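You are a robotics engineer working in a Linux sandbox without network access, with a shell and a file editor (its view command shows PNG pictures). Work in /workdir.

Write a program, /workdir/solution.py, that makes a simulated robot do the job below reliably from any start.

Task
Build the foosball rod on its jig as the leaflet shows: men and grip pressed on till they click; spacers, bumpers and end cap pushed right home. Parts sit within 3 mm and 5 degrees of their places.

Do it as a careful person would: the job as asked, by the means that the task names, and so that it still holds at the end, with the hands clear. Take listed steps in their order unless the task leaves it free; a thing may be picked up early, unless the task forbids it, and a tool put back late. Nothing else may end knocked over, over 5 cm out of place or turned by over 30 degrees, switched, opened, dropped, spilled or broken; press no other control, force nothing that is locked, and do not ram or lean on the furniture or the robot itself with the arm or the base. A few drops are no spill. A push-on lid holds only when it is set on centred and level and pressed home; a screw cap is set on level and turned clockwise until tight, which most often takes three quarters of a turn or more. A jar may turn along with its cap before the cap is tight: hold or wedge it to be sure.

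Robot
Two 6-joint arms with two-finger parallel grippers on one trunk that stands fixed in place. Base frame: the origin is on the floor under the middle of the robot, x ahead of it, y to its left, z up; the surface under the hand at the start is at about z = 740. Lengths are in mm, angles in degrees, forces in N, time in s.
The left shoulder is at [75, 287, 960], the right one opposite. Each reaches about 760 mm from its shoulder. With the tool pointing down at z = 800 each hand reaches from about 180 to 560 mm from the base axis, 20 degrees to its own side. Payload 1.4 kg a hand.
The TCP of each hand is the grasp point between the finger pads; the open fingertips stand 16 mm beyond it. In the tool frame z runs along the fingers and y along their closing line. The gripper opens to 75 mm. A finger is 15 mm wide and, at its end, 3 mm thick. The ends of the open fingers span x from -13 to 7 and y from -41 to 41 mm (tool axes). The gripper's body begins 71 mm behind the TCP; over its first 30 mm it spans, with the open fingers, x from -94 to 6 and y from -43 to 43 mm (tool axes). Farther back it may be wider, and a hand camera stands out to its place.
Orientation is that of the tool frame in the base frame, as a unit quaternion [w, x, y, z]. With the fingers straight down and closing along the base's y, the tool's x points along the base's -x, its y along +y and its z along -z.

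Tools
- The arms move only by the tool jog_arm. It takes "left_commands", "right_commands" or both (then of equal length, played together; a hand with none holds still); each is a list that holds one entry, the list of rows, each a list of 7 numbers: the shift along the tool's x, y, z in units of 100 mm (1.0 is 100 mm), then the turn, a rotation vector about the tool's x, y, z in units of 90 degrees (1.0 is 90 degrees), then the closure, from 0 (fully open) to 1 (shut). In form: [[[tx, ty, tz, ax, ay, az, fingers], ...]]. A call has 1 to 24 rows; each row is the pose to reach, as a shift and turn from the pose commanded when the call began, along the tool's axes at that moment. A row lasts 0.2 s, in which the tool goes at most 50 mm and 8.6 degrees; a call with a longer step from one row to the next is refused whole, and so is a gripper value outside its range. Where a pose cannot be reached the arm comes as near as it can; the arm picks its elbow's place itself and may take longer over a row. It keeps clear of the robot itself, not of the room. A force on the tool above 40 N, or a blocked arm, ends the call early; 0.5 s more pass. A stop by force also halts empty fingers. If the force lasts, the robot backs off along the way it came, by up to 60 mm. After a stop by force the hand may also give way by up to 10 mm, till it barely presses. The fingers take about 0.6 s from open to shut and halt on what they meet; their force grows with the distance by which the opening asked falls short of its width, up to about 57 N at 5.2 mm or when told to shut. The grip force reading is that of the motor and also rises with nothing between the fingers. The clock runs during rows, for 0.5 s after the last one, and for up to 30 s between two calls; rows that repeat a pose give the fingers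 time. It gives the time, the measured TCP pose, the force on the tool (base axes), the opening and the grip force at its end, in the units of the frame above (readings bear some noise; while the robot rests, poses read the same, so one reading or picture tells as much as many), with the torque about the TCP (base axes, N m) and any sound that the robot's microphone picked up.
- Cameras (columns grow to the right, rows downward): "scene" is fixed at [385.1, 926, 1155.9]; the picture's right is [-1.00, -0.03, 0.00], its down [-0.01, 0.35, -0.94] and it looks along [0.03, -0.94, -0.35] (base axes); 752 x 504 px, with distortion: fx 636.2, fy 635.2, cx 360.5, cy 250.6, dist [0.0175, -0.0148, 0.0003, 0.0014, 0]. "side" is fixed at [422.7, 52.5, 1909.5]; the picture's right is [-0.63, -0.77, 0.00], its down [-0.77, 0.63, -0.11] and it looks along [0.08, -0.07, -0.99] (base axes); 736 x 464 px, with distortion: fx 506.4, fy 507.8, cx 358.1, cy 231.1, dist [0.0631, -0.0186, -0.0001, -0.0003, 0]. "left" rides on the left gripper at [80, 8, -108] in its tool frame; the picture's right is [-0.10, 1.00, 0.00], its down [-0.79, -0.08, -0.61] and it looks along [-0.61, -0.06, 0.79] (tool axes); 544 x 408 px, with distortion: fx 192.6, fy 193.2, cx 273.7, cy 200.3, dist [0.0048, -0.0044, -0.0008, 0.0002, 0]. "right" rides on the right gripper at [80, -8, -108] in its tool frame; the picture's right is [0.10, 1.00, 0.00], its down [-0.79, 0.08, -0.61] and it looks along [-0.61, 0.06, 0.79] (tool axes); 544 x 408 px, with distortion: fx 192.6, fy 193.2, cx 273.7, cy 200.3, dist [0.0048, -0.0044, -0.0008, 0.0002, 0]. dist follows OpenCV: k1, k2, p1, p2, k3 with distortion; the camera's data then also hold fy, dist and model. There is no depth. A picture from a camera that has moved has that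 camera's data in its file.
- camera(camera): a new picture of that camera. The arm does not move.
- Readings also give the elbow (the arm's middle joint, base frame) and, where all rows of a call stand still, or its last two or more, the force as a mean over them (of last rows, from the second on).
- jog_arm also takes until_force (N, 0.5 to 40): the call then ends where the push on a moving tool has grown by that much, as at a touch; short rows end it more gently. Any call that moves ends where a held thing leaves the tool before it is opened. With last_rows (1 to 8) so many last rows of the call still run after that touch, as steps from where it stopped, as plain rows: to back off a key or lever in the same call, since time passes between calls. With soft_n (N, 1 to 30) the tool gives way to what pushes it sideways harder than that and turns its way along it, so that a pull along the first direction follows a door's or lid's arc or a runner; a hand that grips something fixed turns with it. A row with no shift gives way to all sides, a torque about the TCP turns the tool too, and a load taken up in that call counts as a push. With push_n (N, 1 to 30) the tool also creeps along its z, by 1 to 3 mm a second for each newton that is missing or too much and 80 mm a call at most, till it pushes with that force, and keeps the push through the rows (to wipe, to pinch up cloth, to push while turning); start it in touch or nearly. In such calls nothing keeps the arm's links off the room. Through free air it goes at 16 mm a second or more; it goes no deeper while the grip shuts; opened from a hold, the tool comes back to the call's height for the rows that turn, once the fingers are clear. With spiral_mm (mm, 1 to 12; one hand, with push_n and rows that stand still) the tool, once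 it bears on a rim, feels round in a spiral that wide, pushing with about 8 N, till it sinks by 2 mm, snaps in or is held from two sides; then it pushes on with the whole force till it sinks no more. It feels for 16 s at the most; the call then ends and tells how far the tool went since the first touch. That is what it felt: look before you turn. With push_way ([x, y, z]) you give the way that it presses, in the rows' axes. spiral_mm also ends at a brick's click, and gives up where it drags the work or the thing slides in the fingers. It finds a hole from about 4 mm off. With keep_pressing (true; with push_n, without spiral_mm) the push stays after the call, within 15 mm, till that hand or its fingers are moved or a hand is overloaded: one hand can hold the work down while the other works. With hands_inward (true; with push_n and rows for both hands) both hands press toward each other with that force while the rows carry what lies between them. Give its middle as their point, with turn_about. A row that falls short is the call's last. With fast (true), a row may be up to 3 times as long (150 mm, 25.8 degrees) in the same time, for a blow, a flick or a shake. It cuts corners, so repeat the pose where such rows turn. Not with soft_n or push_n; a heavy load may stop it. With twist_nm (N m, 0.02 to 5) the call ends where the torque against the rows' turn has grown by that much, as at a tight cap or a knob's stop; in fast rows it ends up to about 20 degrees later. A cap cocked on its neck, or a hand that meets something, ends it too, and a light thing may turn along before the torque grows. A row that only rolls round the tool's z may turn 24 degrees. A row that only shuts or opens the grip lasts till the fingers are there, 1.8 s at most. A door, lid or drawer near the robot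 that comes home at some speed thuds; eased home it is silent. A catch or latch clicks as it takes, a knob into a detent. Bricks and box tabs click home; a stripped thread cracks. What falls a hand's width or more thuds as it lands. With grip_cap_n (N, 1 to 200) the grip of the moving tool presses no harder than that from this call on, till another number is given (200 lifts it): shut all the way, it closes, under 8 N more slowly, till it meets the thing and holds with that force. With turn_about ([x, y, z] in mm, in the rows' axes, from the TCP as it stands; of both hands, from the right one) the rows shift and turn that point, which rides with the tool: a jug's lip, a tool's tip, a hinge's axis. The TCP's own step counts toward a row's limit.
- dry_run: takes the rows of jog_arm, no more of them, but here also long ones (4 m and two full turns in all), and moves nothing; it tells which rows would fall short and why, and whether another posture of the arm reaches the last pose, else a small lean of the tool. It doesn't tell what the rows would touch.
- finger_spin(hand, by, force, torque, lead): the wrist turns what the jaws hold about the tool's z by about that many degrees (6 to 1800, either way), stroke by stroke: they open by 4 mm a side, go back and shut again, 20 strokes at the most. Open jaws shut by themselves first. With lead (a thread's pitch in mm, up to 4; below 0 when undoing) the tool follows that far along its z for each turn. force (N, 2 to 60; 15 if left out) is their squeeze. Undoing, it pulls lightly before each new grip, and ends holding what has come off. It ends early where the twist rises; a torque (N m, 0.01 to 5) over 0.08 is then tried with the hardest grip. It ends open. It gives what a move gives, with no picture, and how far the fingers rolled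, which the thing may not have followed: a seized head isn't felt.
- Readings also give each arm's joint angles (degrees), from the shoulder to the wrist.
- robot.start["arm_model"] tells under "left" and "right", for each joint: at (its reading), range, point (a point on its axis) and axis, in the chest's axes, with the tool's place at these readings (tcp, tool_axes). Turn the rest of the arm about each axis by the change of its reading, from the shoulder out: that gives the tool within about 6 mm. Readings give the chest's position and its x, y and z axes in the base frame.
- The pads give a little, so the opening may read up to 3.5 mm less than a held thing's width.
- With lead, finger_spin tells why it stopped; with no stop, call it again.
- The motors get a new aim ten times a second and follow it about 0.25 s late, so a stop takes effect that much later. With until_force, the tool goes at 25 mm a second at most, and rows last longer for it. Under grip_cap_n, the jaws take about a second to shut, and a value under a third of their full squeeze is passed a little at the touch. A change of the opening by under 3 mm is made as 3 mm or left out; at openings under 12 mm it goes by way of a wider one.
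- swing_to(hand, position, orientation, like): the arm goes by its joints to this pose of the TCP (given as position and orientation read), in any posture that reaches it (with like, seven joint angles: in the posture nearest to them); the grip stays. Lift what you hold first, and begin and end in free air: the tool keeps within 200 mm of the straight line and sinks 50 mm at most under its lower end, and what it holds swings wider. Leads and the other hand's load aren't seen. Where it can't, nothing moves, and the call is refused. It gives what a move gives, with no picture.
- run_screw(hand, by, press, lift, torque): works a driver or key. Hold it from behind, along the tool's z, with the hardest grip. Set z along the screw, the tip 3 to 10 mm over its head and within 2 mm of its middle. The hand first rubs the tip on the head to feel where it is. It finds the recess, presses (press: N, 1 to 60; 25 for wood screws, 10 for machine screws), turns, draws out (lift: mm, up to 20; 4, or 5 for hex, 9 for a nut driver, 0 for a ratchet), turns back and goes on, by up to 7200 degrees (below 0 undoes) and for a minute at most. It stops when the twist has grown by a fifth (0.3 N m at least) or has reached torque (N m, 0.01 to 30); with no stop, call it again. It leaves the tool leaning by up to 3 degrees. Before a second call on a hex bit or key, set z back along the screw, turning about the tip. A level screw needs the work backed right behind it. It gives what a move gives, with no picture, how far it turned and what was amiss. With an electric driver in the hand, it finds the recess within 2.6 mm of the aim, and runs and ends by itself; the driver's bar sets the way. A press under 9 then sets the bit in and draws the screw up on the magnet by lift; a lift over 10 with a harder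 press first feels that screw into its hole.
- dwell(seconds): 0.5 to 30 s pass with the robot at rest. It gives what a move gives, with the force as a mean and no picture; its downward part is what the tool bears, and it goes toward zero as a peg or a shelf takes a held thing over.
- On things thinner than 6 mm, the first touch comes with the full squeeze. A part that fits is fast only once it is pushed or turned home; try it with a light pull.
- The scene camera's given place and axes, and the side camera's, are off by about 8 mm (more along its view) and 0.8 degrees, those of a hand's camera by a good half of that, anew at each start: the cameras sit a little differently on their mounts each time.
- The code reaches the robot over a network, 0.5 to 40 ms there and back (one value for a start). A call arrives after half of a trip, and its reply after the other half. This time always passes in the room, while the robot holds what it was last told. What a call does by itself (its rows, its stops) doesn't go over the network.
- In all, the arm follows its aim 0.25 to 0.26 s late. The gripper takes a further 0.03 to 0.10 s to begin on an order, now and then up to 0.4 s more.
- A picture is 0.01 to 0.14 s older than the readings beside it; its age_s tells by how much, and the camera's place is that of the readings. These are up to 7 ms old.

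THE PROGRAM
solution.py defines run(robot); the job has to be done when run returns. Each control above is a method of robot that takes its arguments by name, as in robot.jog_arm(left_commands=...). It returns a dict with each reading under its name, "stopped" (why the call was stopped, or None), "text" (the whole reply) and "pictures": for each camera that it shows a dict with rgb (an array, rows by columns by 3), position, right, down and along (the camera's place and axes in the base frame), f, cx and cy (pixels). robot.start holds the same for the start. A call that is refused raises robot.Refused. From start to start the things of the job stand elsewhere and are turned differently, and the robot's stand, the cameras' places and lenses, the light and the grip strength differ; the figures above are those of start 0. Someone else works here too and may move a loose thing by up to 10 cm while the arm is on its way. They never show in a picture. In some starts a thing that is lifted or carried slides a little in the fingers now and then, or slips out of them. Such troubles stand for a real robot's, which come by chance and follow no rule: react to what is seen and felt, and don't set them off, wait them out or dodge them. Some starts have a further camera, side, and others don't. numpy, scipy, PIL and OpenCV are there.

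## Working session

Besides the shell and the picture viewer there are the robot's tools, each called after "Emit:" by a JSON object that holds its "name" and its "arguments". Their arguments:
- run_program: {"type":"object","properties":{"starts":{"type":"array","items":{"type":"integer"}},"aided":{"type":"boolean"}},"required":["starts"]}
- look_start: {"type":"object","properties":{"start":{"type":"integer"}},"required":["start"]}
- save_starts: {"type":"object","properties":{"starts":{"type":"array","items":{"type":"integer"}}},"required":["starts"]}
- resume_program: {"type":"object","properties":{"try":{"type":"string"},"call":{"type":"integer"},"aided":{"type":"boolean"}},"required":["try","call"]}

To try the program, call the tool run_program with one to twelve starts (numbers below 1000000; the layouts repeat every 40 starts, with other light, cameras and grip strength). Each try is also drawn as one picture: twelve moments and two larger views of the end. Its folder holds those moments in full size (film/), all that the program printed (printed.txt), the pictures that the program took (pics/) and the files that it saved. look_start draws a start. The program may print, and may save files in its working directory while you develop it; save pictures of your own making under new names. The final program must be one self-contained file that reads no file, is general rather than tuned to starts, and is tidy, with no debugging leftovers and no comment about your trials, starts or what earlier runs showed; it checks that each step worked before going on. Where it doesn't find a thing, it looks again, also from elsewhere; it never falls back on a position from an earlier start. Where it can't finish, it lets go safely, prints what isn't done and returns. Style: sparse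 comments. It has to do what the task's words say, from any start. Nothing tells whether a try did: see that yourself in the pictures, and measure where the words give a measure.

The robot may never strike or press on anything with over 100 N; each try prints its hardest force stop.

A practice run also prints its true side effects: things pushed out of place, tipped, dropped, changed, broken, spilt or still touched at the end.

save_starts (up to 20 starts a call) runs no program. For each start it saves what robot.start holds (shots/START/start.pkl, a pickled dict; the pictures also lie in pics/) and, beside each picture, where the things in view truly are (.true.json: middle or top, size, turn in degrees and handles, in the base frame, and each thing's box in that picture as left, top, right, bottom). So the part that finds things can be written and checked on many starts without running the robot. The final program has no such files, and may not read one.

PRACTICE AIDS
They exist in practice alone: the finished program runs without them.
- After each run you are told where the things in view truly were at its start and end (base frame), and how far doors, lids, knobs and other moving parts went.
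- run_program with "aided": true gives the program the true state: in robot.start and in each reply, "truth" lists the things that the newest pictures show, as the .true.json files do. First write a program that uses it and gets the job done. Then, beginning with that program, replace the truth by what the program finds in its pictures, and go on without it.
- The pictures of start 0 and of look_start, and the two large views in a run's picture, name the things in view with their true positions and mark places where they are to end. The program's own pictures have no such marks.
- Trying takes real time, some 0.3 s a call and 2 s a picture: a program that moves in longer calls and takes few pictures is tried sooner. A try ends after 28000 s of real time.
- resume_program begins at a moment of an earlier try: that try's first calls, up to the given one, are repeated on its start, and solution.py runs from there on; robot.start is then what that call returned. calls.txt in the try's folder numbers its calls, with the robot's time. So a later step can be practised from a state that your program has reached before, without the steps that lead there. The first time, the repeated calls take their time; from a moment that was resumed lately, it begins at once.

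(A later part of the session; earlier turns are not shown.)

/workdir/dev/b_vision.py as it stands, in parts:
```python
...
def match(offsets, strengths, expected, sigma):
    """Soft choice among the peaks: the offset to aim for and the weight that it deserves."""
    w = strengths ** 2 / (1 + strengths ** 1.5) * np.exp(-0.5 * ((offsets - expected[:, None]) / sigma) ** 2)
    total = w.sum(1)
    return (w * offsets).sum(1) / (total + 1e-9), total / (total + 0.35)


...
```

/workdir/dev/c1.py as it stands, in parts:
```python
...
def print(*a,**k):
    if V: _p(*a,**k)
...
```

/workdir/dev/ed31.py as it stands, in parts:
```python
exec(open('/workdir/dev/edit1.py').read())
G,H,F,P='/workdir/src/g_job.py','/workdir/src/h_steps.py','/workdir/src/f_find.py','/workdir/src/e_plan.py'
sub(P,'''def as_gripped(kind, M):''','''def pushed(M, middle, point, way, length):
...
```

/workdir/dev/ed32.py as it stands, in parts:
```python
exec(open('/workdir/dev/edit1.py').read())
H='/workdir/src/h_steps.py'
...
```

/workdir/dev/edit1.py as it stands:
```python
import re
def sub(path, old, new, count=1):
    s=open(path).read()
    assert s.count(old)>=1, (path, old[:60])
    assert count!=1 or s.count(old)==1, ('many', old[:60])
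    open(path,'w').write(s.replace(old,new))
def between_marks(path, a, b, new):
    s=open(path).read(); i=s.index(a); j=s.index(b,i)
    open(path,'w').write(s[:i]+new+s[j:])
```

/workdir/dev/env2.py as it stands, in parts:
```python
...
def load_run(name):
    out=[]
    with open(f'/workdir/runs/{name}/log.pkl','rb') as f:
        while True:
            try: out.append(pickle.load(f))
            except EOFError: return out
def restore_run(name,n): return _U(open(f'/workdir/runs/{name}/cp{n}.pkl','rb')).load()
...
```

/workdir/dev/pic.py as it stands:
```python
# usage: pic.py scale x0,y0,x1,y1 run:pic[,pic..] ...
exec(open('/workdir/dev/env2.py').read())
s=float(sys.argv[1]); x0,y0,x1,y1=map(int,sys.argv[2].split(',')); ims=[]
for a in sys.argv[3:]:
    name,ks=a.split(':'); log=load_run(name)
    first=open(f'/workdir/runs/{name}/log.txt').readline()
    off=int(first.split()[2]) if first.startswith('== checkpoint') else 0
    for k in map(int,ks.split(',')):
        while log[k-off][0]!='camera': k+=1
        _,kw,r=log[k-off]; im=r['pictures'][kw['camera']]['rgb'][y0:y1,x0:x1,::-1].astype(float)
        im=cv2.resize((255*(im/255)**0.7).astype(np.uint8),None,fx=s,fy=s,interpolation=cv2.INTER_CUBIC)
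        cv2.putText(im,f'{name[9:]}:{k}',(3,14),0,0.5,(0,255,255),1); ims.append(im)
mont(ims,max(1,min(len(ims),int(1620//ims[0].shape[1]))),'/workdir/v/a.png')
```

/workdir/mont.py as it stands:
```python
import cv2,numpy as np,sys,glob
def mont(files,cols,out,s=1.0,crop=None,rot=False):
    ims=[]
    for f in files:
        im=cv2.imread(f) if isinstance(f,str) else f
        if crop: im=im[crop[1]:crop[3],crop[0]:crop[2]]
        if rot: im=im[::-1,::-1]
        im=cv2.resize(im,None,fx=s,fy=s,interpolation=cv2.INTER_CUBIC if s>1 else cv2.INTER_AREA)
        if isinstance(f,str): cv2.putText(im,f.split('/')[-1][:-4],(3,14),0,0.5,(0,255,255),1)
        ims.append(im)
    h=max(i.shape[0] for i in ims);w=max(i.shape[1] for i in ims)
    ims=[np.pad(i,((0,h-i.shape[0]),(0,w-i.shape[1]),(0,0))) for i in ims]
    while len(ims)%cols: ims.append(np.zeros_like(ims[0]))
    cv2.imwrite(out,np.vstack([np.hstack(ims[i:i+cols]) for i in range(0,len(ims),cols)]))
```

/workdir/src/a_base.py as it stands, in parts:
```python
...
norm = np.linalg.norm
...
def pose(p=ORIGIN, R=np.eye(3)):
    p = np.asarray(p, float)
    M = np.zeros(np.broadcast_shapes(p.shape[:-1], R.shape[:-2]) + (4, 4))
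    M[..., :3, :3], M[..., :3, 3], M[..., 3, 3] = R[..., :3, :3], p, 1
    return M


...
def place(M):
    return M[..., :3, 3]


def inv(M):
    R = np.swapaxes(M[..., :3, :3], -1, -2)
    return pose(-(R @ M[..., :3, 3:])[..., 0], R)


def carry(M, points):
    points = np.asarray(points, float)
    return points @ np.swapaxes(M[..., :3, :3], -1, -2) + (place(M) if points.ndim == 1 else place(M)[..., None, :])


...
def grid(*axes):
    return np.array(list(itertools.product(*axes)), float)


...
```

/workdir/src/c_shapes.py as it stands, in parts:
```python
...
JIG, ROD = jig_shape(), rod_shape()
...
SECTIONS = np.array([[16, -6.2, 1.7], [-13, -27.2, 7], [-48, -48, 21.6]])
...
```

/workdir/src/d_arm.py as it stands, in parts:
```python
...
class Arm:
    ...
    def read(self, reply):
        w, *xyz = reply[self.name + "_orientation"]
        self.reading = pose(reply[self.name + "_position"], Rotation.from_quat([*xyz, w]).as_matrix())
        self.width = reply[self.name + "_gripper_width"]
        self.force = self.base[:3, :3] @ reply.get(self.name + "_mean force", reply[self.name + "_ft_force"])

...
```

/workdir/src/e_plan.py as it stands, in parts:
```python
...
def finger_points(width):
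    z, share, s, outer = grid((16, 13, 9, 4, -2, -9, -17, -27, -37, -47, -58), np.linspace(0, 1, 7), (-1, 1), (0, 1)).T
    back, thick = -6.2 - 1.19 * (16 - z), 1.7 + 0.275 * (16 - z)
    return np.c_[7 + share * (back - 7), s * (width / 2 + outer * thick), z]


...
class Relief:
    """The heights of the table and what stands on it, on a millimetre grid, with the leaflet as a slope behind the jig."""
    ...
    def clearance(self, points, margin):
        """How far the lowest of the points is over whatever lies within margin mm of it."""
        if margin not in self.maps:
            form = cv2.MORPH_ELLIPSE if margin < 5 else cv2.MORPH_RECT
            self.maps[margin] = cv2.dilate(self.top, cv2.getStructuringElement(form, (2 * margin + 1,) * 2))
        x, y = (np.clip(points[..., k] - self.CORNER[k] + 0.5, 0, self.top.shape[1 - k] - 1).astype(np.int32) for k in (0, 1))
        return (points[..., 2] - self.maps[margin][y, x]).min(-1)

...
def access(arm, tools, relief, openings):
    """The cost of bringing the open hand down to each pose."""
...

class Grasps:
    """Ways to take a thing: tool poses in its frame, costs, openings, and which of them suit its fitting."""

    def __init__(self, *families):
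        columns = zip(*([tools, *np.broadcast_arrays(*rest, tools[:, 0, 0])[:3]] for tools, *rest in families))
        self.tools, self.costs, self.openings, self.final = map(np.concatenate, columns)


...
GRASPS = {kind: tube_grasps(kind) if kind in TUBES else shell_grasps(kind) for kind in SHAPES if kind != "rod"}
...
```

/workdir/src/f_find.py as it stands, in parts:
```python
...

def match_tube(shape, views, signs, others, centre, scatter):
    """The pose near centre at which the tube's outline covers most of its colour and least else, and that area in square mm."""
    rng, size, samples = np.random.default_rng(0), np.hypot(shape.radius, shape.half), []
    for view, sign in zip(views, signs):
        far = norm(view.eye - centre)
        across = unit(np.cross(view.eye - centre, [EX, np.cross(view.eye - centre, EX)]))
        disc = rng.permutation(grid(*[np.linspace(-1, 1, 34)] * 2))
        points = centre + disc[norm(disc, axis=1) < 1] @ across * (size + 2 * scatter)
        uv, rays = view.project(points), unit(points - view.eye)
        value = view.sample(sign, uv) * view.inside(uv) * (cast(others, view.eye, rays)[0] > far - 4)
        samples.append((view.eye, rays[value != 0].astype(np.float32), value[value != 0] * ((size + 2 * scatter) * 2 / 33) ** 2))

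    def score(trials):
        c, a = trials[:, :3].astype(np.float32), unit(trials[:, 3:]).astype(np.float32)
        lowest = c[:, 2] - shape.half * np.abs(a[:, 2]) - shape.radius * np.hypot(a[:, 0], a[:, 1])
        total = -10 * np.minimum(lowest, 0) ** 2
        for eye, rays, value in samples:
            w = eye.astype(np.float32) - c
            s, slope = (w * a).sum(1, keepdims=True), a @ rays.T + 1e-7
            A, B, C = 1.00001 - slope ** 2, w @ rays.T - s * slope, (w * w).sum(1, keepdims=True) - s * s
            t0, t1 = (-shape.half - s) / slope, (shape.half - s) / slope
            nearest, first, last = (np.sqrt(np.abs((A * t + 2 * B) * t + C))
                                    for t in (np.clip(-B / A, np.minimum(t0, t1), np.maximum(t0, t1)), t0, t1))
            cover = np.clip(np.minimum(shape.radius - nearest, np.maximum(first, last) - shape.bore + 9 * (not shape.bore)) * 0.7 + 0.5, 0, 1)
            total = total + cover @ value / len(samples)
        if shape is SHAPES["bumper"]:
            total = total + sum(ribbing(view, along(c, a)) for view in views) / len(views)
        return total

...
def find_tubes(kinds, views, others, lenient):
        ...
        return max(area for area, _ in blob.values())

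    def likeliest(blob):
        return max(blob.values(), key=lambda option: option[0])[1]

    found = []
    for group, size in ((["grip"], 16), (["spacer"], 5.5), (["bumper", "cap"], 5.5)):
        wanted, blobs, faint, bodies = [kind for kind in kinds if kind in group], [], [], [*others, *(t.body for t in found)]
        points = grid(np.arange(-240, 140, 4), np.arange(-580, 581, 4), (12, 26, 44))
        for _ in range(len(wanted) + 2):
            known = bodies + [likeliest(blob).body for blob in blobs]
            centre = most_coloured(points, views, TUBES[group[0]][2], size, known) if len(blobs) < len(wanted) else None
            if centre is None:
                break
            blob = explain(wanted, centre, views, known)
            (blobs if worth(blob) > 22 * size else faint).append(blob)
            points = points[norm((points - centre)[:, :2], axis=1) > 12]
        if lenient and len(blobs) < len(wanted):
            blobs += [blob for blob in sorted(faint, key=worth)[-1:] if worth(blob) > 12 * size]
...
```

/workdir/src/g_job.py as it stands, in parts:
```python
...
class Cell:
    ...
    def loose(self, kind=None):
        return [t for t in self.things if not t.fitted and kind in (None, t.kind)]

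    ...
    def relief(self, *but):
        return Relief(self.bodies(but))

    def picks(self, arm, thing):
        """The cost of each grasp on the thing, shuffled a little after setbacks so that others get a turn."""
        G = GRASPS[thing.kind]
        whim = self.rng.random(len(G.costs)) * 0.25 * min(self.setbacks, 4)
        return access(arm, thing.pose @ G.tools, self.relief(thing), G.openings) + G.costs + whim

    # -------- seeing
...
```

View /workdir/v/a.png

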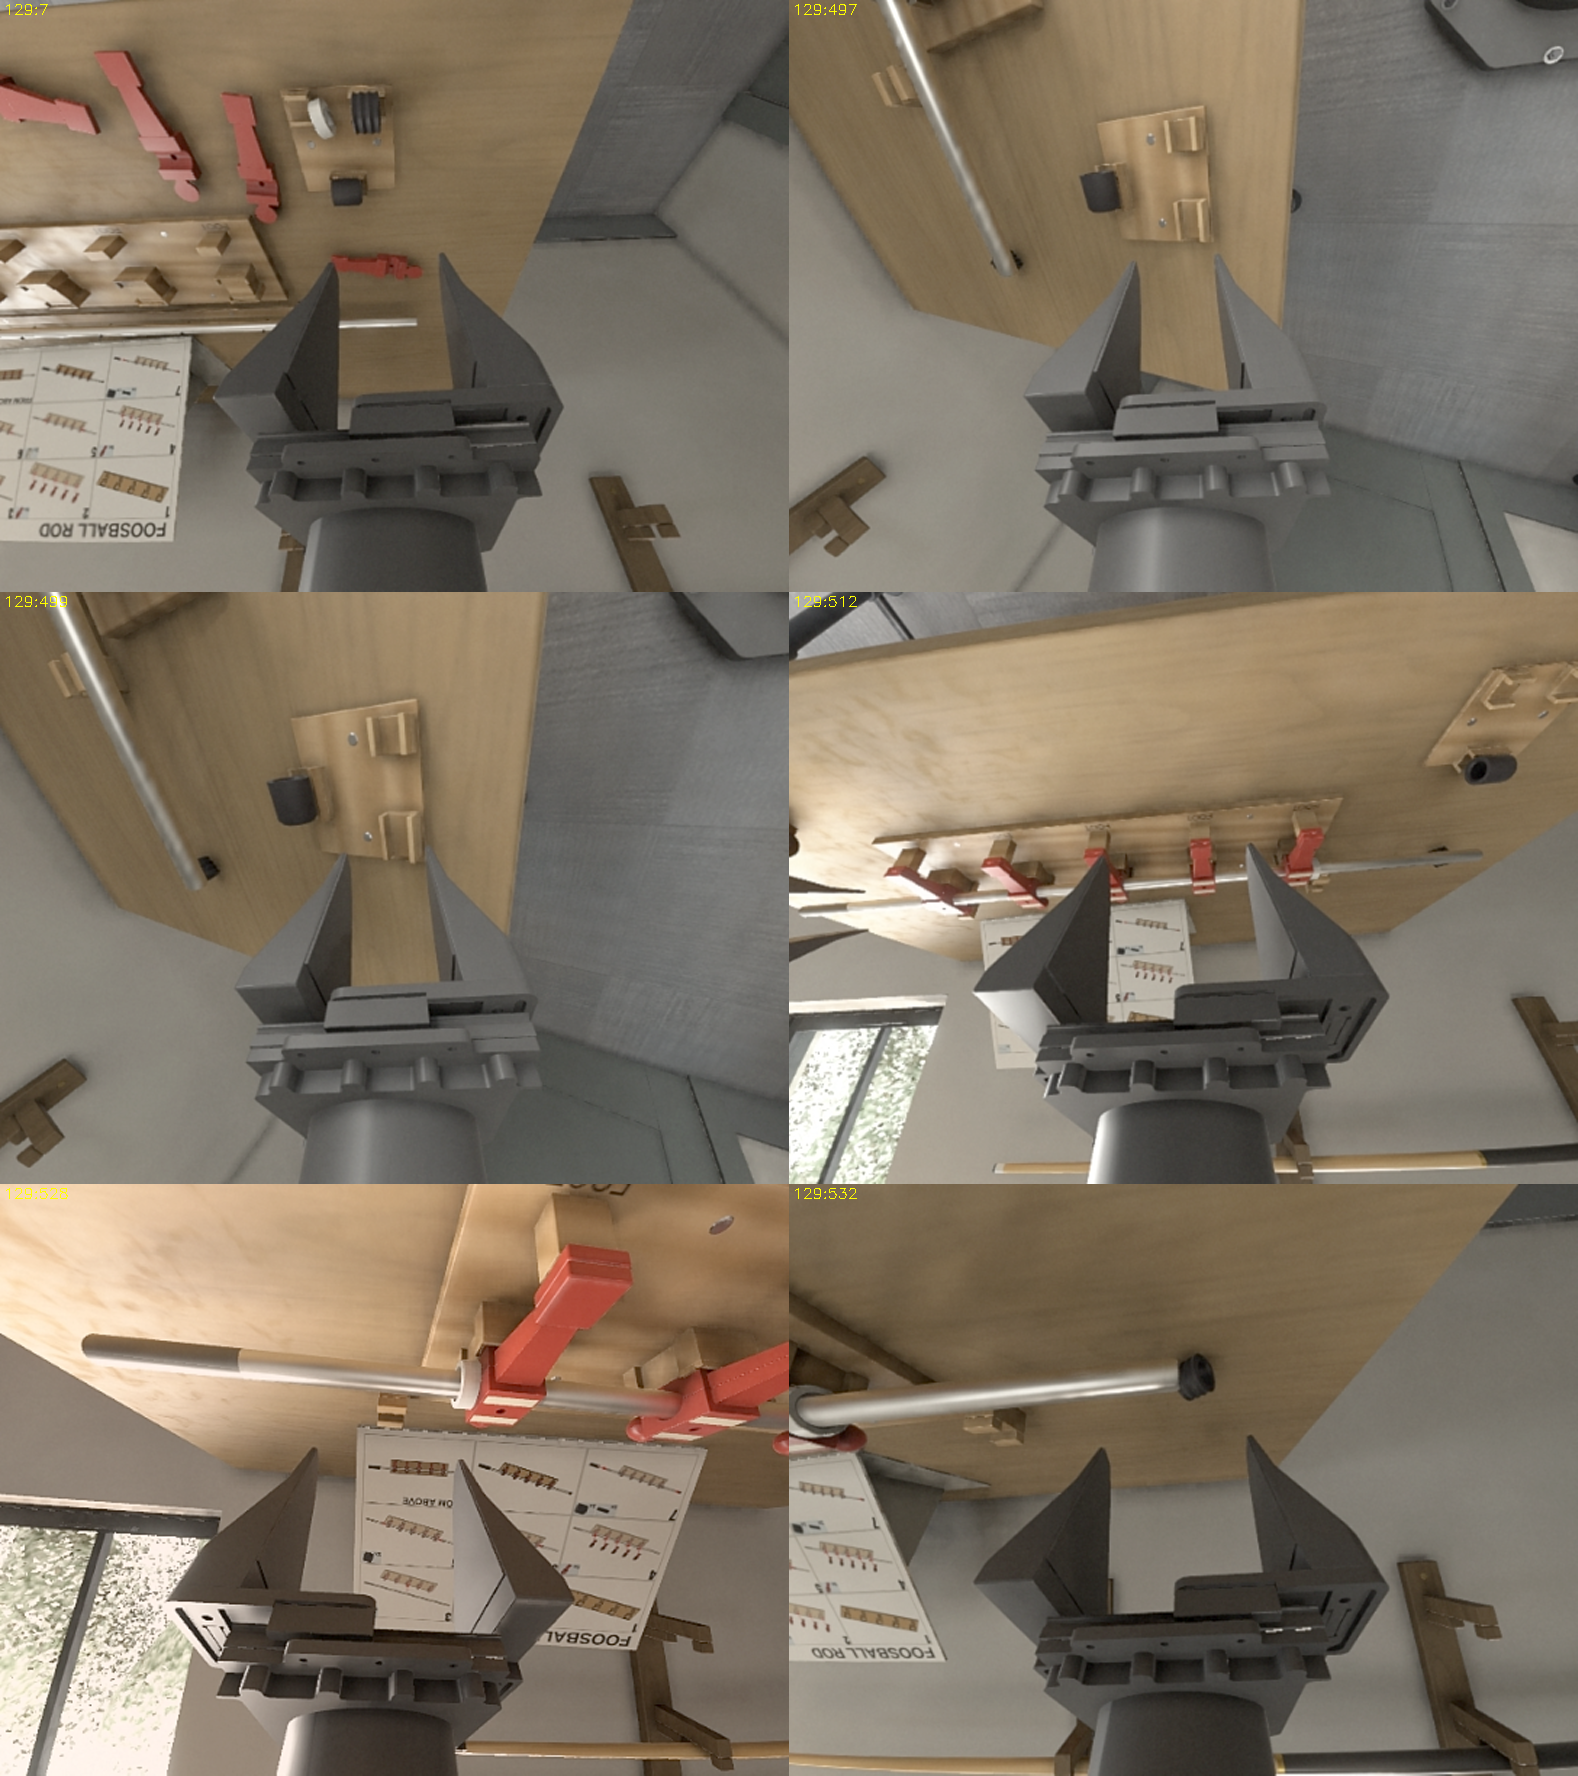

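```bash
cd /workdir; n=$(grep -n "^spacer at\|restage spacer" runs/034_start129/log.txt | head -1 | cut -d: -f1); sed -n "$((n)),$((n+16))p" runs/034_start129/log.txt | cut -c1-170; grep -n "^plain at\|^striped at\|^restage\|Trouble\|^shove\|rod grasp" runs/034_start129/log.txt | head -30
```

```text
spacer at [-179.  383.   17.] [ 0.29 -0.96 -0.  ] left grasp 11 cost 1.3
    travel [-0.4 -0.3  0.1  0.1  0.1 -0.2]
    [pic 424]    travel [ 0.4 -1.   0.1 -0.2 -0.1 -0.1]
    [pic 426]    look left 0.55 354 [-0.9 -0.2  0.7 -0.1  0.1  0.1] sd [0.3  0.29 0.37]
    refind 0.74 84 [-0.1  0.6  0.   1.7  1.3  0.9]
    [pic 428]    look left 0.66 296 [ 0.  -1.4  0.1 -0.  -0.  -0.1] sd [0.16 0.16 0.35]
    refind 0.68 105 [-0.2  0.2  0.1 -1.2 -0.7  0.1]
    settle 2 [[1.5, 0.5, 1.4]]
    settle 2 [[-0.7, 0.2, -1.5]]
    gripped 26.0 0 [ 2.4 -0.1  0.5 -0.3 -0.2  0.1]
    [pic 437]    in hand 0 0.69 95 [ 0.2 -0.2  0.3  0.   3.1 -0. ] 0.69 0.69 0.69 0.68 0.68
    look left 0.66 275 [-0.3  0.1  0.4  0.  -0.  -0. ] sd [0.2  0.19 0.37]
    travel [-0.9  0.4 -0.8  0.1  0.1  0.1]
    [pic 439]    in hand 0 0.69 95 [ 0.3 -0.2  0.   0.   2.7 -0. ] 0.69 0.70 0.69 0.71 0.72
    look left 0.37 114 [ 0.2  1.6 -0.1  0.  -0.  -0.1] sd [0.24 0.28 0.46]
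TAP [0.5 0. ] [0. 0.]
    settle 0 [[0.0, 0.0, 0.6]]
76:plain at [-149.  -11.] 13 right grasp 6 -> 0
101:plain at [-205.  120.] -107 left grasp 6 -> 4
126:plain at [-121.  307.] -8 left grasp 9 -> 3
159:plain at [-149.  237.] -3 right grasp 10 -> 1
188:restage plain at [ -6. 431.  14.] left grasp 68 cost 3.2
206:plain at [-147.  119.] 0 right grasp 9 -> 2
216:    [pic 167]Trouble with the plain shells: the plain shell slipped out of the hand.
232:plain at [-147.  121.] 2 right grasp 9 -> 2
261:restage striped at [   4. -341.   -0.] right grasp 66 cost 3.4
279:rod grasp left [np.float64(330.0), np.float64(55.0), np.float64(0.0), np.float64(1.0), np.float64(1.8630251648384926)]
280:rod grasp right [np.float64(330.0), np.float64(55.0), np.float64(0.0), np.float64(1.0), np.float64(1.915730430483304)]
310:striped at [-141. -171.] 7 right grasp 6 -> 0
335:striped at [-130. -255.] -1 right grasp 6 -> 1
360:striped at [-147.  -84.] -0 right grasp 8 -> 2
385:striped at [-151.   43.] -75 left grasp 8 -> 4
411:restage striped at [-228. -337.    1.] right grasp 30 cost 1.3
417:Trouble with the striped shells: the striped shell isn't where it was expected.
433:restage striped at [-226. -250.    0.] right grasp 3 cost 1.1
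451:striped at [-150. -260.] 0 right grasp 10 -> 3
566:Trouble with the left bumper: the bumper wasn't between the jaws.
598:shove bumper at [ 15. 465.  38.] [ -1. 465.   0.] [1. 0. 0.] 25 left [30. -3.  0. -0. -0. 15.] 4.3
633:shove bumper at [ 12. 466.  40.] [ -2. 458.   0.] [0.9 0.5 0. ] 25 left [ 33.  23.  -2.  -2. -12. -15.] 2.6
668:shove bumper at [ 15. 467.  39.] [ 31. 467.   0.] [-1.  0.  0.] 50 left [-57.   0.   0.   0.   0.   0.] 2.2
703:shove bumper at [ 16. 467.  38.] [  2. 475.   0.] [ 0.9 -0.5  0. ] 25 left [ 28. -13.  -1.  -2.  -6. -15.] 3.5
740:restage bumper at [ 27. 468.  29.] left grasp 1309 cost 4.5
749:Trouble with the left bumper: the bumper wasn't between the jaws.
787:shove bumper at [ 55. 473.  14.] [ 66. 466.   0.] [-0.9  0.5  0. ] 75 left [-87.  50.   0.   0.   0.   0.] 4.6
```

```bash
cd /workdir; python3 dev/pic.py 1.45 90,0,460,290 034_start129:424,426,428,437,439,495; cat > /tmp/a.py <<'E'
exec(open('/workdir/dev/env2.py').read())
log=load_run('034_start129')
for k in range(423,440):
    n,kw,r=log[k]
    if n!='camera': print(k,r['left_position'],r['left_ft_force'],r['left_gripper_width'],len(kw.get('left_commands',[[]])[0]))
E
python3 /tmp/a.py
```

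```text
423 [641.9, 225.0, 839.2] [-1.0, -0.1, -0.6] 41.0 22
425 [474.8, 312.1, 823.6] [-0.9, -0.1, 0.0] 41.0 14
427 [467.0, 307.4, 783.6] [-0.4, -0.3, 0.7] 41.0 4
429 [465.3, 306.7, 782.0] [2.1, -0.1, -0.5] 41.0 1
430 [465.0, 306.0, 782.2] [-0.3, -0.3, -0.2] 41.0 1
431 [463.5, 305.0, 767.7] [1.2, 1.1, -0.1] 41.0 5
432 [463.5, 305.3, 767.4] [-0.6, 0.4, 1.7] 41.0 1
433 [463.6, 305.3, 767.4] [-0.9, -0.9, 1.9] 41.0 1
434 [465.3, 305.4, 766.2] [-1.1, -0.5, 1.3] 26.0 1
435 [465.3, 305.4, 766.3] [-0.5, 0.4, 1.9] 26.0 1
436 [463.4, 304.6, 796.2] [0.1, -0.2, -0.1] 26.0 4
438 [639.1, 415.3, 787.2] [-0.2, 0.2, 0.3] 26.0 24
```

View /workdir/v/a.png

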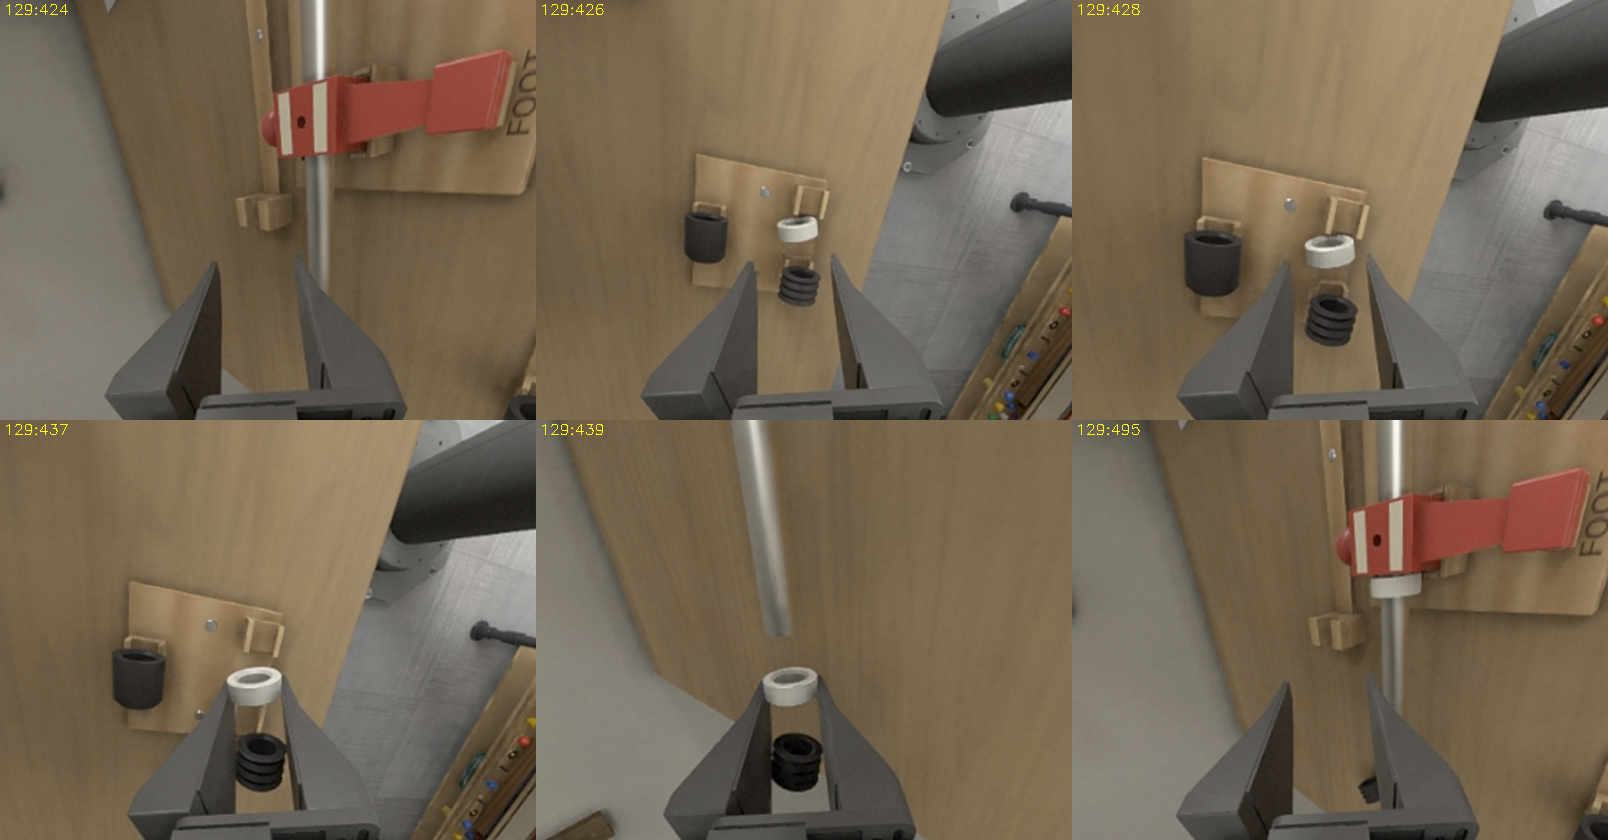

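```bash
cd /workdir; cat > /tmp/e.py <<'E'
exec(open('/workdir/dev/edit1.py').read())
sub('src/g_job.py','''        G = GRASPS[thing.kind]
        whim = self.rng.random(len(G.costs)) * 0.25 * min(self.setbacks, 4)
        return access(arm, thing.pose @ G.tools, self.relief(thing), G.openings) + G.costs + whim
''','''        G, neighbours = GRASPS[thing.kind], Relief([t.body for t in self.loose() if t is not thing])
        tools, whim = thing.pose @ G.tools, self.rng.random(len(G.costs)) * 0.25 * min(self.setbacks, 4)
        costs = access(arm, tools, self.relief(thing), G.openings) + G.costs + whim
        # The shutting jaws mustn't catch a neighbour as well.
        for k in np.flatnonzero(np.isfinite(costs)):
            costs[k] += 6 * (neighbours.clearance(carry(tools[k], finger_points(G.openings[k] - 16)), 1) < -0.5)
        return costs
''')
E
python3 /tmp/e.py; cat > /tmp/a.py <<'E'
exec(open('/workdir/dev/env2.py').read())
import re
# which past tube picks would count as catching a neighbour, and by how much
for d in sorted(glob.glob('runs/03[24]_*')+glob.glob('runs/02[67]_*')):
    name=d[5:]; cp=None
    for l in open(d+'/log.txt'):
        m=re.match(r'== checkpoint (\d+)',l)
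        if m: cp=int(m.group(1)); fresh=True; continue
        if l.startswith('missing'): fresh=False
        m=re.match(r'(?:restage )?(spacer|bumper|cap|grip|plain|striped) at \[(.*?)\].* (left|right) grasp (\d+)',l)
        if m and cp and fresh:
            job=restore_run(name,cp); p=np.array(m.group(2).split(),float)[:2]; k=int(m.group(4)); G=GRASPS[m.group(1)]
            t=min(job.loose(m.group(1)),key=lambda t:norm(place(t.pose)[:2]-p))
            if k>=len(G.tools): continue
            R=Relief([u.body for u in job.loose() if u is not t])
            pts=carry(t.pose@G.tools[k],finger_points(G.openings[k]-16))
            c=R.clearance(pts,1)
            if c<-0.5 and pts[:,2].min()>c+0.1: print(name,cp,l.strip()[:90],round(float(c),1))
E
python3 /tmp/a.py
```

```text
026_start31 427 spacer at [-185. -365.   29.] [ 0.01  1.   -0.  ] right grasp 107 cost 1.0 -12.0
026_start37 424 spacer at [-177. -388.   17.] [ 0.17  0.99 -0.  ] right grasp 107 cost 1.0 -21.8
027_start39 365 spacer at [-185.  365.   29.] [-0.02 -1.    0.  ] left grasp 109 cost 0.9 -14.6
027_start59 420 spacer at [-185.  365.   29.] [-0.01  1.    0.  ] left grasp 10 cost 1.3 -3.3
032_start103 461 spacer at [-185. -367.   29.] [-0.02 -1.   -0.  ] right grasp 60 cost 0.7 -0.5
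032_start105 426 spacer at [-156. -413.    8.] [-0.  0.  1.] right grasp 439 cost 1.1 -19.5
032_start107 445 spacer at [-185. -365.   29.] [ 0.01  1.   -0.  ] right grasp 11 cost 0.9 -15.7
032_start109 379 spacer at [-185.  365.   29.] [ 0. -1.  0.] left grasp 109 cost 1.7 -6.3
034_start129 421 spacer at [-179.  383.   17.] [ 0.29 -0.96 -0.  ] left grasp 11 cost 1.3 -26.1
034_start132 449 spacer at [-188. -388.   17.] [ 0.03 -1.   -0.  ] right grasp 155 cost 0.9 -22.1
034_start139 496 spacer at [-185. -365.   29.] [-0.01  1.    0.  ] right grasp 107 cost 1.4 -13.3
034_start145 495 spacer at [-156. -413.    8.] [ 0. -0. -1.] right grasp 404 cost 1.1 -20.8
```

```bash
cd /workdir; cat > /tmp/a.py <<'E'
exec(open('/workdir/dev/env2.py').read())
import re
for name,cp,k,s in (('026_start31',427,107,-1),('026_start37',424,107,-1),('027_start39',365,109,1),('027_start59',420,10,1),('032_start107',445,11,-1),('032_start109',379,109,1),('034_start129',421,11,1),('034_start132',449,155,-1),('034_start139',496,107,-1),('034_start145',495,404,-1)):
    job=restore_run(name,cp); G=GRASPS['spacer']
    t=[t for t in job.loose('spacer') if t.pose[1,3]*s>0][0]
    T=t.pose@G.tools[k]
    for u in job.loose():
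        if u is t: continue
        M=inv(T)@u.pose
        if norm(place(M))<90 and abs(M[1,3])<25:
            pts=carry(M,u.shape.points); pts=pts[np.abs(pts[:,1])>11.5]
            if not len(pts): continue
            back=np.interp(pts[:,2],SECTIONS[::-1,0],SECTIONS[::-1,1])
            print(name,u.kind,place(M).round(),M[:3,2].round(1),'inside',(pts[:,0]-back).max().round(1),'wide',(pts[:,0]+6.2+1.19*(16-pts[:,2])).max().round(1))
E
python3 /tmp/a.py; grep -n -B3 -A45 "^spacer at \[-188" runs/034_start132/log.txt | grep -v "travel\|look\|drive" | cut -c1-160 | head -40;  grep -n -B4 -A28 "Trouble with the right bumper" runs/034_start132/log.txt | grep -v "travel\|look\|drive" | cut -c1-160
```

```text
026_start31 bumper [-20.  -0.  18.] [ 0.6 -0.2  0.8] inside -1.9 wide -0.9
026_start37 bumper [-29.   0.  -3.] [ 1.  -0.2 -0. ] inside 5.3 wide 16.4
027_start39 bumper [-19.   3.  18.] [-0.5 -0.3 -0.8] inside 0.6 wide 1.0
027_start59 bumper [60.  1. 19.] [-1.  -0.  -0.2] inside 77.7 wide 79.0
027_start59 cap [19. 16. 34.] [-0.9  0.1 -0.3] inside 41.2 wide 28.0
032_start107 bumper [-16.  -2.  15.] [ 0.4 -0.1  0.9] inside 1.8 wide 7.3
032_start109 bumper [-31.  -1.   9.] [1.  0.1 0.3] inside -6.0 wide -1.0
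034_start129 bumper [-30.  -2.  -9.] [-0.9 -0.3 -0.2] inside 9.5 wide 23.3
034_start132 bumper [-28.  -1.  -3.] [ 1.  0. -0.] inside 6.5 wide 19.0
034_start139 bumper [-18.  -3.  19.] [ 0.4 -0.2  0.9] inside 1.1 wide 1.6
034_start145 grip [-33.   6.  35.] [-0.2  0.9  0.3] inside -2.2 wide 0.7
034_start145 bumper [  2.   3. -23.] [-0.2  0.9  0.3] inside 48.8 wide 72.1
511-   tube [-188. -388.   26.] spacer [-188. -388.   17.] [ 0.03 -1.   -0.01] area 321 fit 0.64 224
512-missing []
513-== checkpoint 449 t=636.0 cpu=59
514:spacer at [-188. -388.   17.] [ 0.03 -1.   -0.  ] right grasp 155 cost 0.9
518-    refind 0.58 103 [ 0.3 -0.1  0.1 -0.2 -2.7  1.6]
520-    refind 0.56 111 [-0.5 -1.3 -0.2 -2.1 -4.2 -3.3]
521-    settle 1 [[-0.8, 0.6, -0.2]]
522-    settle 2 [[1.4, -0.1, 0.4]]
523-    gripped 25.6 0 [ 1.8 -1.  -1.1  0.2 -0.6 -0.1]
524-    [pic 464]    in hand 0 0.50 98 [-0.7 -0.2 -1.7 -0.  -2.4 -0.1] 0.50 0.50 0.51 0.50 0.51
527-    [pic 466]    in hand 0 0.54 98 [-0.   0.  -0.5  0.  -0.5 -0.1] 0.54 0.54 0.53 0.53 0.54
529-TAP [0.5 0. ] [0. 0.]
530-    settle 3 [[-0.6, 0.5, -2.2]]
531-    [pic 471]    in hand 0 0.43 100 [-0.   0.  -0.5 -0.  -0.7 -0. ] 0.43 0.44 0.44
533-    before [-1.4 -0.5  1.7] [ 0.01  1.   -0.  ]
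534-    settle 3 [[0.1, 0.4, 1.4]]
535-    [pic 475]    in hand 0 0.42 100 [ 0.1  0.  -0.5 -0.  -0.5 -0. ] 0.42 0.42 0.42
537-    before [-0.6  0.  -1.5] [ 0.01  1.   -0.01]
538-    settle 1 [[0.5, 0.1, 0.0]]
539-    [pic 477]    in hand 0 0.42 100 [ 0.   0.1 -0.7 -0.  -1.8  0.1] 0.42 0.42 0.42
541-    before [-1.   0.5 -1.1] [ 0.03  1.   -0.02]
542-    TRUE [  -1.4  -473.53   46.79] 
543-    enter 2.5 10.6 [ 1.21 -1.89  0.8 ] 25.6 
544-RESULT [ 1.4  0.6 16.5] True
555-    refind 0.64 24 [-0.1  0.7 -0.1 -0.   0.   0. ]
556-    left at [  -0.1 -259.3   47.3] True
557-== checkpoint 492 t=685.5 cpu=61
558-bumper at [-185.  420.   29.] [ 0.  1. -0.] left grasp 59 cost 0.8
607-    refind 0.21 102 [ 2.3  2.2  0.  -1.9 -4.3 -1.7]
608:Trouble with the right bumper: the bumper isn't where it was expected.
609-== checkpoint 536 t=750.0 cpu=64
626-   threaded bumper -1 262.0 -0.53 fit 0.12 2.6
627-   tube [ -32. -520.   12.] bumper [ -28. -525.    8.] [-0.05  0.04 -1.  ] area 472 fit 0.75 153
634-   tube [ -28. -524.   12.] bumper [ -28. -525.   10.] [0.01 0.   1.  ] area 745 fit 0.64 241
635-missing []
636-restage bumper at [ -28. -525.   10.] right grasp 533 cost 1.6
```

```bash
cd /workdir; cp src_bak_034/g_job.py src/g_job.py; cat > /tmp/e.py <<'E'
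exec(open('/workdir/dev/edit1.py').read())
sub('src/g_job.py','''        G = GRASPS[thing.kind]
        whim = self.rng.random(len(G.costs)) * 0.25 * min(self.setbacks, 4)
        return access(arm, thing.pose @ G.tools, self.relief(thing), G.openings) + G.costs + whim
''','''        G, neighbours = GRASPS[thing.kind], [t for t in self.loose() if t is not thing and norm(t.middle - thing.middle) < 130]
        tools, whim = thing.pose @ G.tools, self.rng.random(len(G.costs)) * 0.25 * min(self.setbacks, 4)
        return access(arm, tools, self.relief(thing), G.openings) + sum(bycatch(tools, G.openings, t) for t in neighbours) + G.costs + whim
''')
sub('src/e_plan.py','''class Grasps:''','''def bycatch(tools, openings, thing):
    """A cost that grows with how far the jaws, as they shut at each pose, would overlap that other thing."""
    x, y, z = np.moveaxis(carry(inv(tools) @ thing.pose, thing.shape.points[::9]), -1, 0)
    overlap = np.min([x - np.interp(-z, -SECTIONS[:, 0], SECTIONS[:, 1]), 7 - x, 16 - z], 0)
    swept = np.abs(np.abs(y) + 4 - openings[:, None] / 2) < 4
    return np.clip((overlap + 1) * swept, 0, 6).max(1)


class Grasps:''')
# support for loose tubes
sub('src/f_find.py','''def match_tube(shape, views, signs, others, centre, scatter):''','''def supports(bodies):
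    """What a loose thing could rest on."""
    return Relief([(shape, M) for shape, M in bodies if shape is not ROD])


def match_tube(shape, views, signs, others, centre, scatter):''')
sub('src/f_find.py','''    rng, size, samples = np.random.default_rng(0), np.hypot(shape.radius, shape.half), []
''','''    rng, size, samples = np.random.default_rng(0), np.hypot(shape.radius, shape.half), []
    highest = 2 - supports(others).clearance(centre[None] * [1, 1, 0], int(size + 2 * scatter))
''')
sub('src/f_find.py','''        total = -10 * np.minimum(lowest, 0) ** 2
''','''        total = -10 * (lowest - lowest.clip(0, highest)) ** 2
''')
sub('src/f_find.py','''        points = grid(np.arange(-240, 140, 4), np.arange(-580, 581, 4), (12, 26, 44))
''','''        points = grid(np.arange(-240, 140, 4), np.arange(-580, 581, 4), (12, 26, 44))
        points = points[supports(bodies).clearance(points[:, None], 16) < 24] if wanted else points
''')
E
python3 /tmp/e.py; cat > /tmp/a.py <<'E'
exec(open('/workdir/dev/env2.py').read())
for name,cp,k,s in (('026_start31',427,107,-1),('026_start37',424,107,-1),('027_start39',365,109,1),('027_start59',420,10,1),('032_start107',445,11,-1),('032_start109',379,109,1),('034_start129',421,11,1),('034_start132',449,155,-1),('034_start139',496,107,-1),('034_start145',495,404,-1)):
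    job=restore_run(name,cp); G=GRASPS['spacer']
    t=[t for t in job.loose('spacer') if t.pose[1,3]*s>0][0]
    b=sum(bycatch(t.pose@G.tools,G.openings,u) for u in job.loose() if u is not t)
    t0=time.time(); p=job.picks(job.arms[s<0],t); f=np.where(G.final,p,np.inf)
    print(name,b[k].round(1),p[k].round(1),'best final',f.argmin(),f.min().round(1),'any',p.argmin(),p.min().round(1),round(time.time()-t0,2))
E
python3 /tmp/a.py; cat dev/r4.py | head -40
```

```text
026_start31 0.0 0.2 best final 11 0.1 any 11 0.1 0.05
026_start37 2.3 2.7 best final 299 1.1 any 299 1.1 0.05
027_start39 0.0 0.2 best final 12 0.1 any 12 0.1 0.04
027_start59 0.0 0.3 best final 10 0.3 any 10 0.3 0.04
032_start107 0.5 0.7 best final 59 0.1 any 59 0.1 0.05
032_start109 0.0 0.3 best final 13 0.2 any 13 0.2 0.04
034_start129 6.0 6.5 best final 299 1.6 any 299 1.6 0.04
034_start132 5.3 5.7 best final 205 0.5 any 205 0.5 0.05
034_start139 0.0 0.3 best final 58 0.2 any 58 0.2 0.05
034_start145 6.0 7.5 best final 404 7.5 any 404 7.5 0.05
# graspability of dropped things all over the table, with shoves
exec(open('/workdir/dev/c1.py').read())
n=int(sys.argv[1]); kind=sys.argv[2]; rng=np.random.default_rng(1)
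base=sim(n); play_out(base,{'grip':'the right grip','cap':'the left end cap','bumper':'the right bumper','spacer':'the right spacer'}[kind])
import copy
s=1 if kind=='cap' else -1; bad=0
for i in range(int(sys.argv[3])):
    job=copy.copy(base); job.things=[copy.copy(t) for t in base.things]; job.log=[]
    t=min(job.loose(kind),key=lambda t:-s*t.pose[1,3])
    while True:
        x,y,a=rng.uniform(-200,70),s*rng.uniform(290,560),rng.uniform(0,360); up=kind!='grip' and rng.random()<0.4
        t.pose=along(np.array([x,y,t.shape.half if up else t.shape.radius]),EZ if up else np.array([cos(a),sin(a),0]))
        if job.relief(t,job.rod).clearance(carry(t.pose,t.shape.points)*[1,1,0],1)>-0.5 and x>-246+t.shape.half+10 and abs(y)<590-t.shape.half: break
    res='LOOP'
    for _ in range(7):
        try: job.fit_tube(kind,job.arms[s<0])
        except StopIteration:
            if t.fitted: res='ok'; break
        except Trouble as e: res='FAIL '+str(e); break
    if res!='ok' or 'SHOVE' in job.log or len(job.log)>2: _p(round(x),round(y),'up' if up else round(a),res,*job.log,flush=True)
```

```bash
cd /workdir; ls; wc -l src/*.py; cat build.py
```

```text
build.py
crop.py
dev
mont.py
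pics
runs
shots
solution.py
src
src_bak_023
src_bak_023b
src_bak_026
src_bak_027
src_bak_032
src_bak_034
src_old1
start0
v
   162 src/a_base.py
   293 src/b_vision.py
    95 src/c_shapes.py
   224 src/d_arm.py
   196 src/e_plan.py
   356 src/f_find.py
   273 src/g_job.py
   627 src/h_steps.py
  2226 total
import sys,glob,re
src=''.join(open(f).read() for f in sorted(glob.glob('/workdir/src/[a-y]_*.py')))
if sys.argv[1:]==['final']:
    src=''.join(l for l in src.splitlines(True) if not l.rstrip().endswith('#D'))
else:
    src+=open('/workdir/dev/z_dev.py').read()
    for f in sys.argv[1:]: src+='\n'+open(f).read()
compile(src,'solution.py','exec')
open('/workdir/solution.py','w').write(src); print(len(src.splitlines()),'lines')
```

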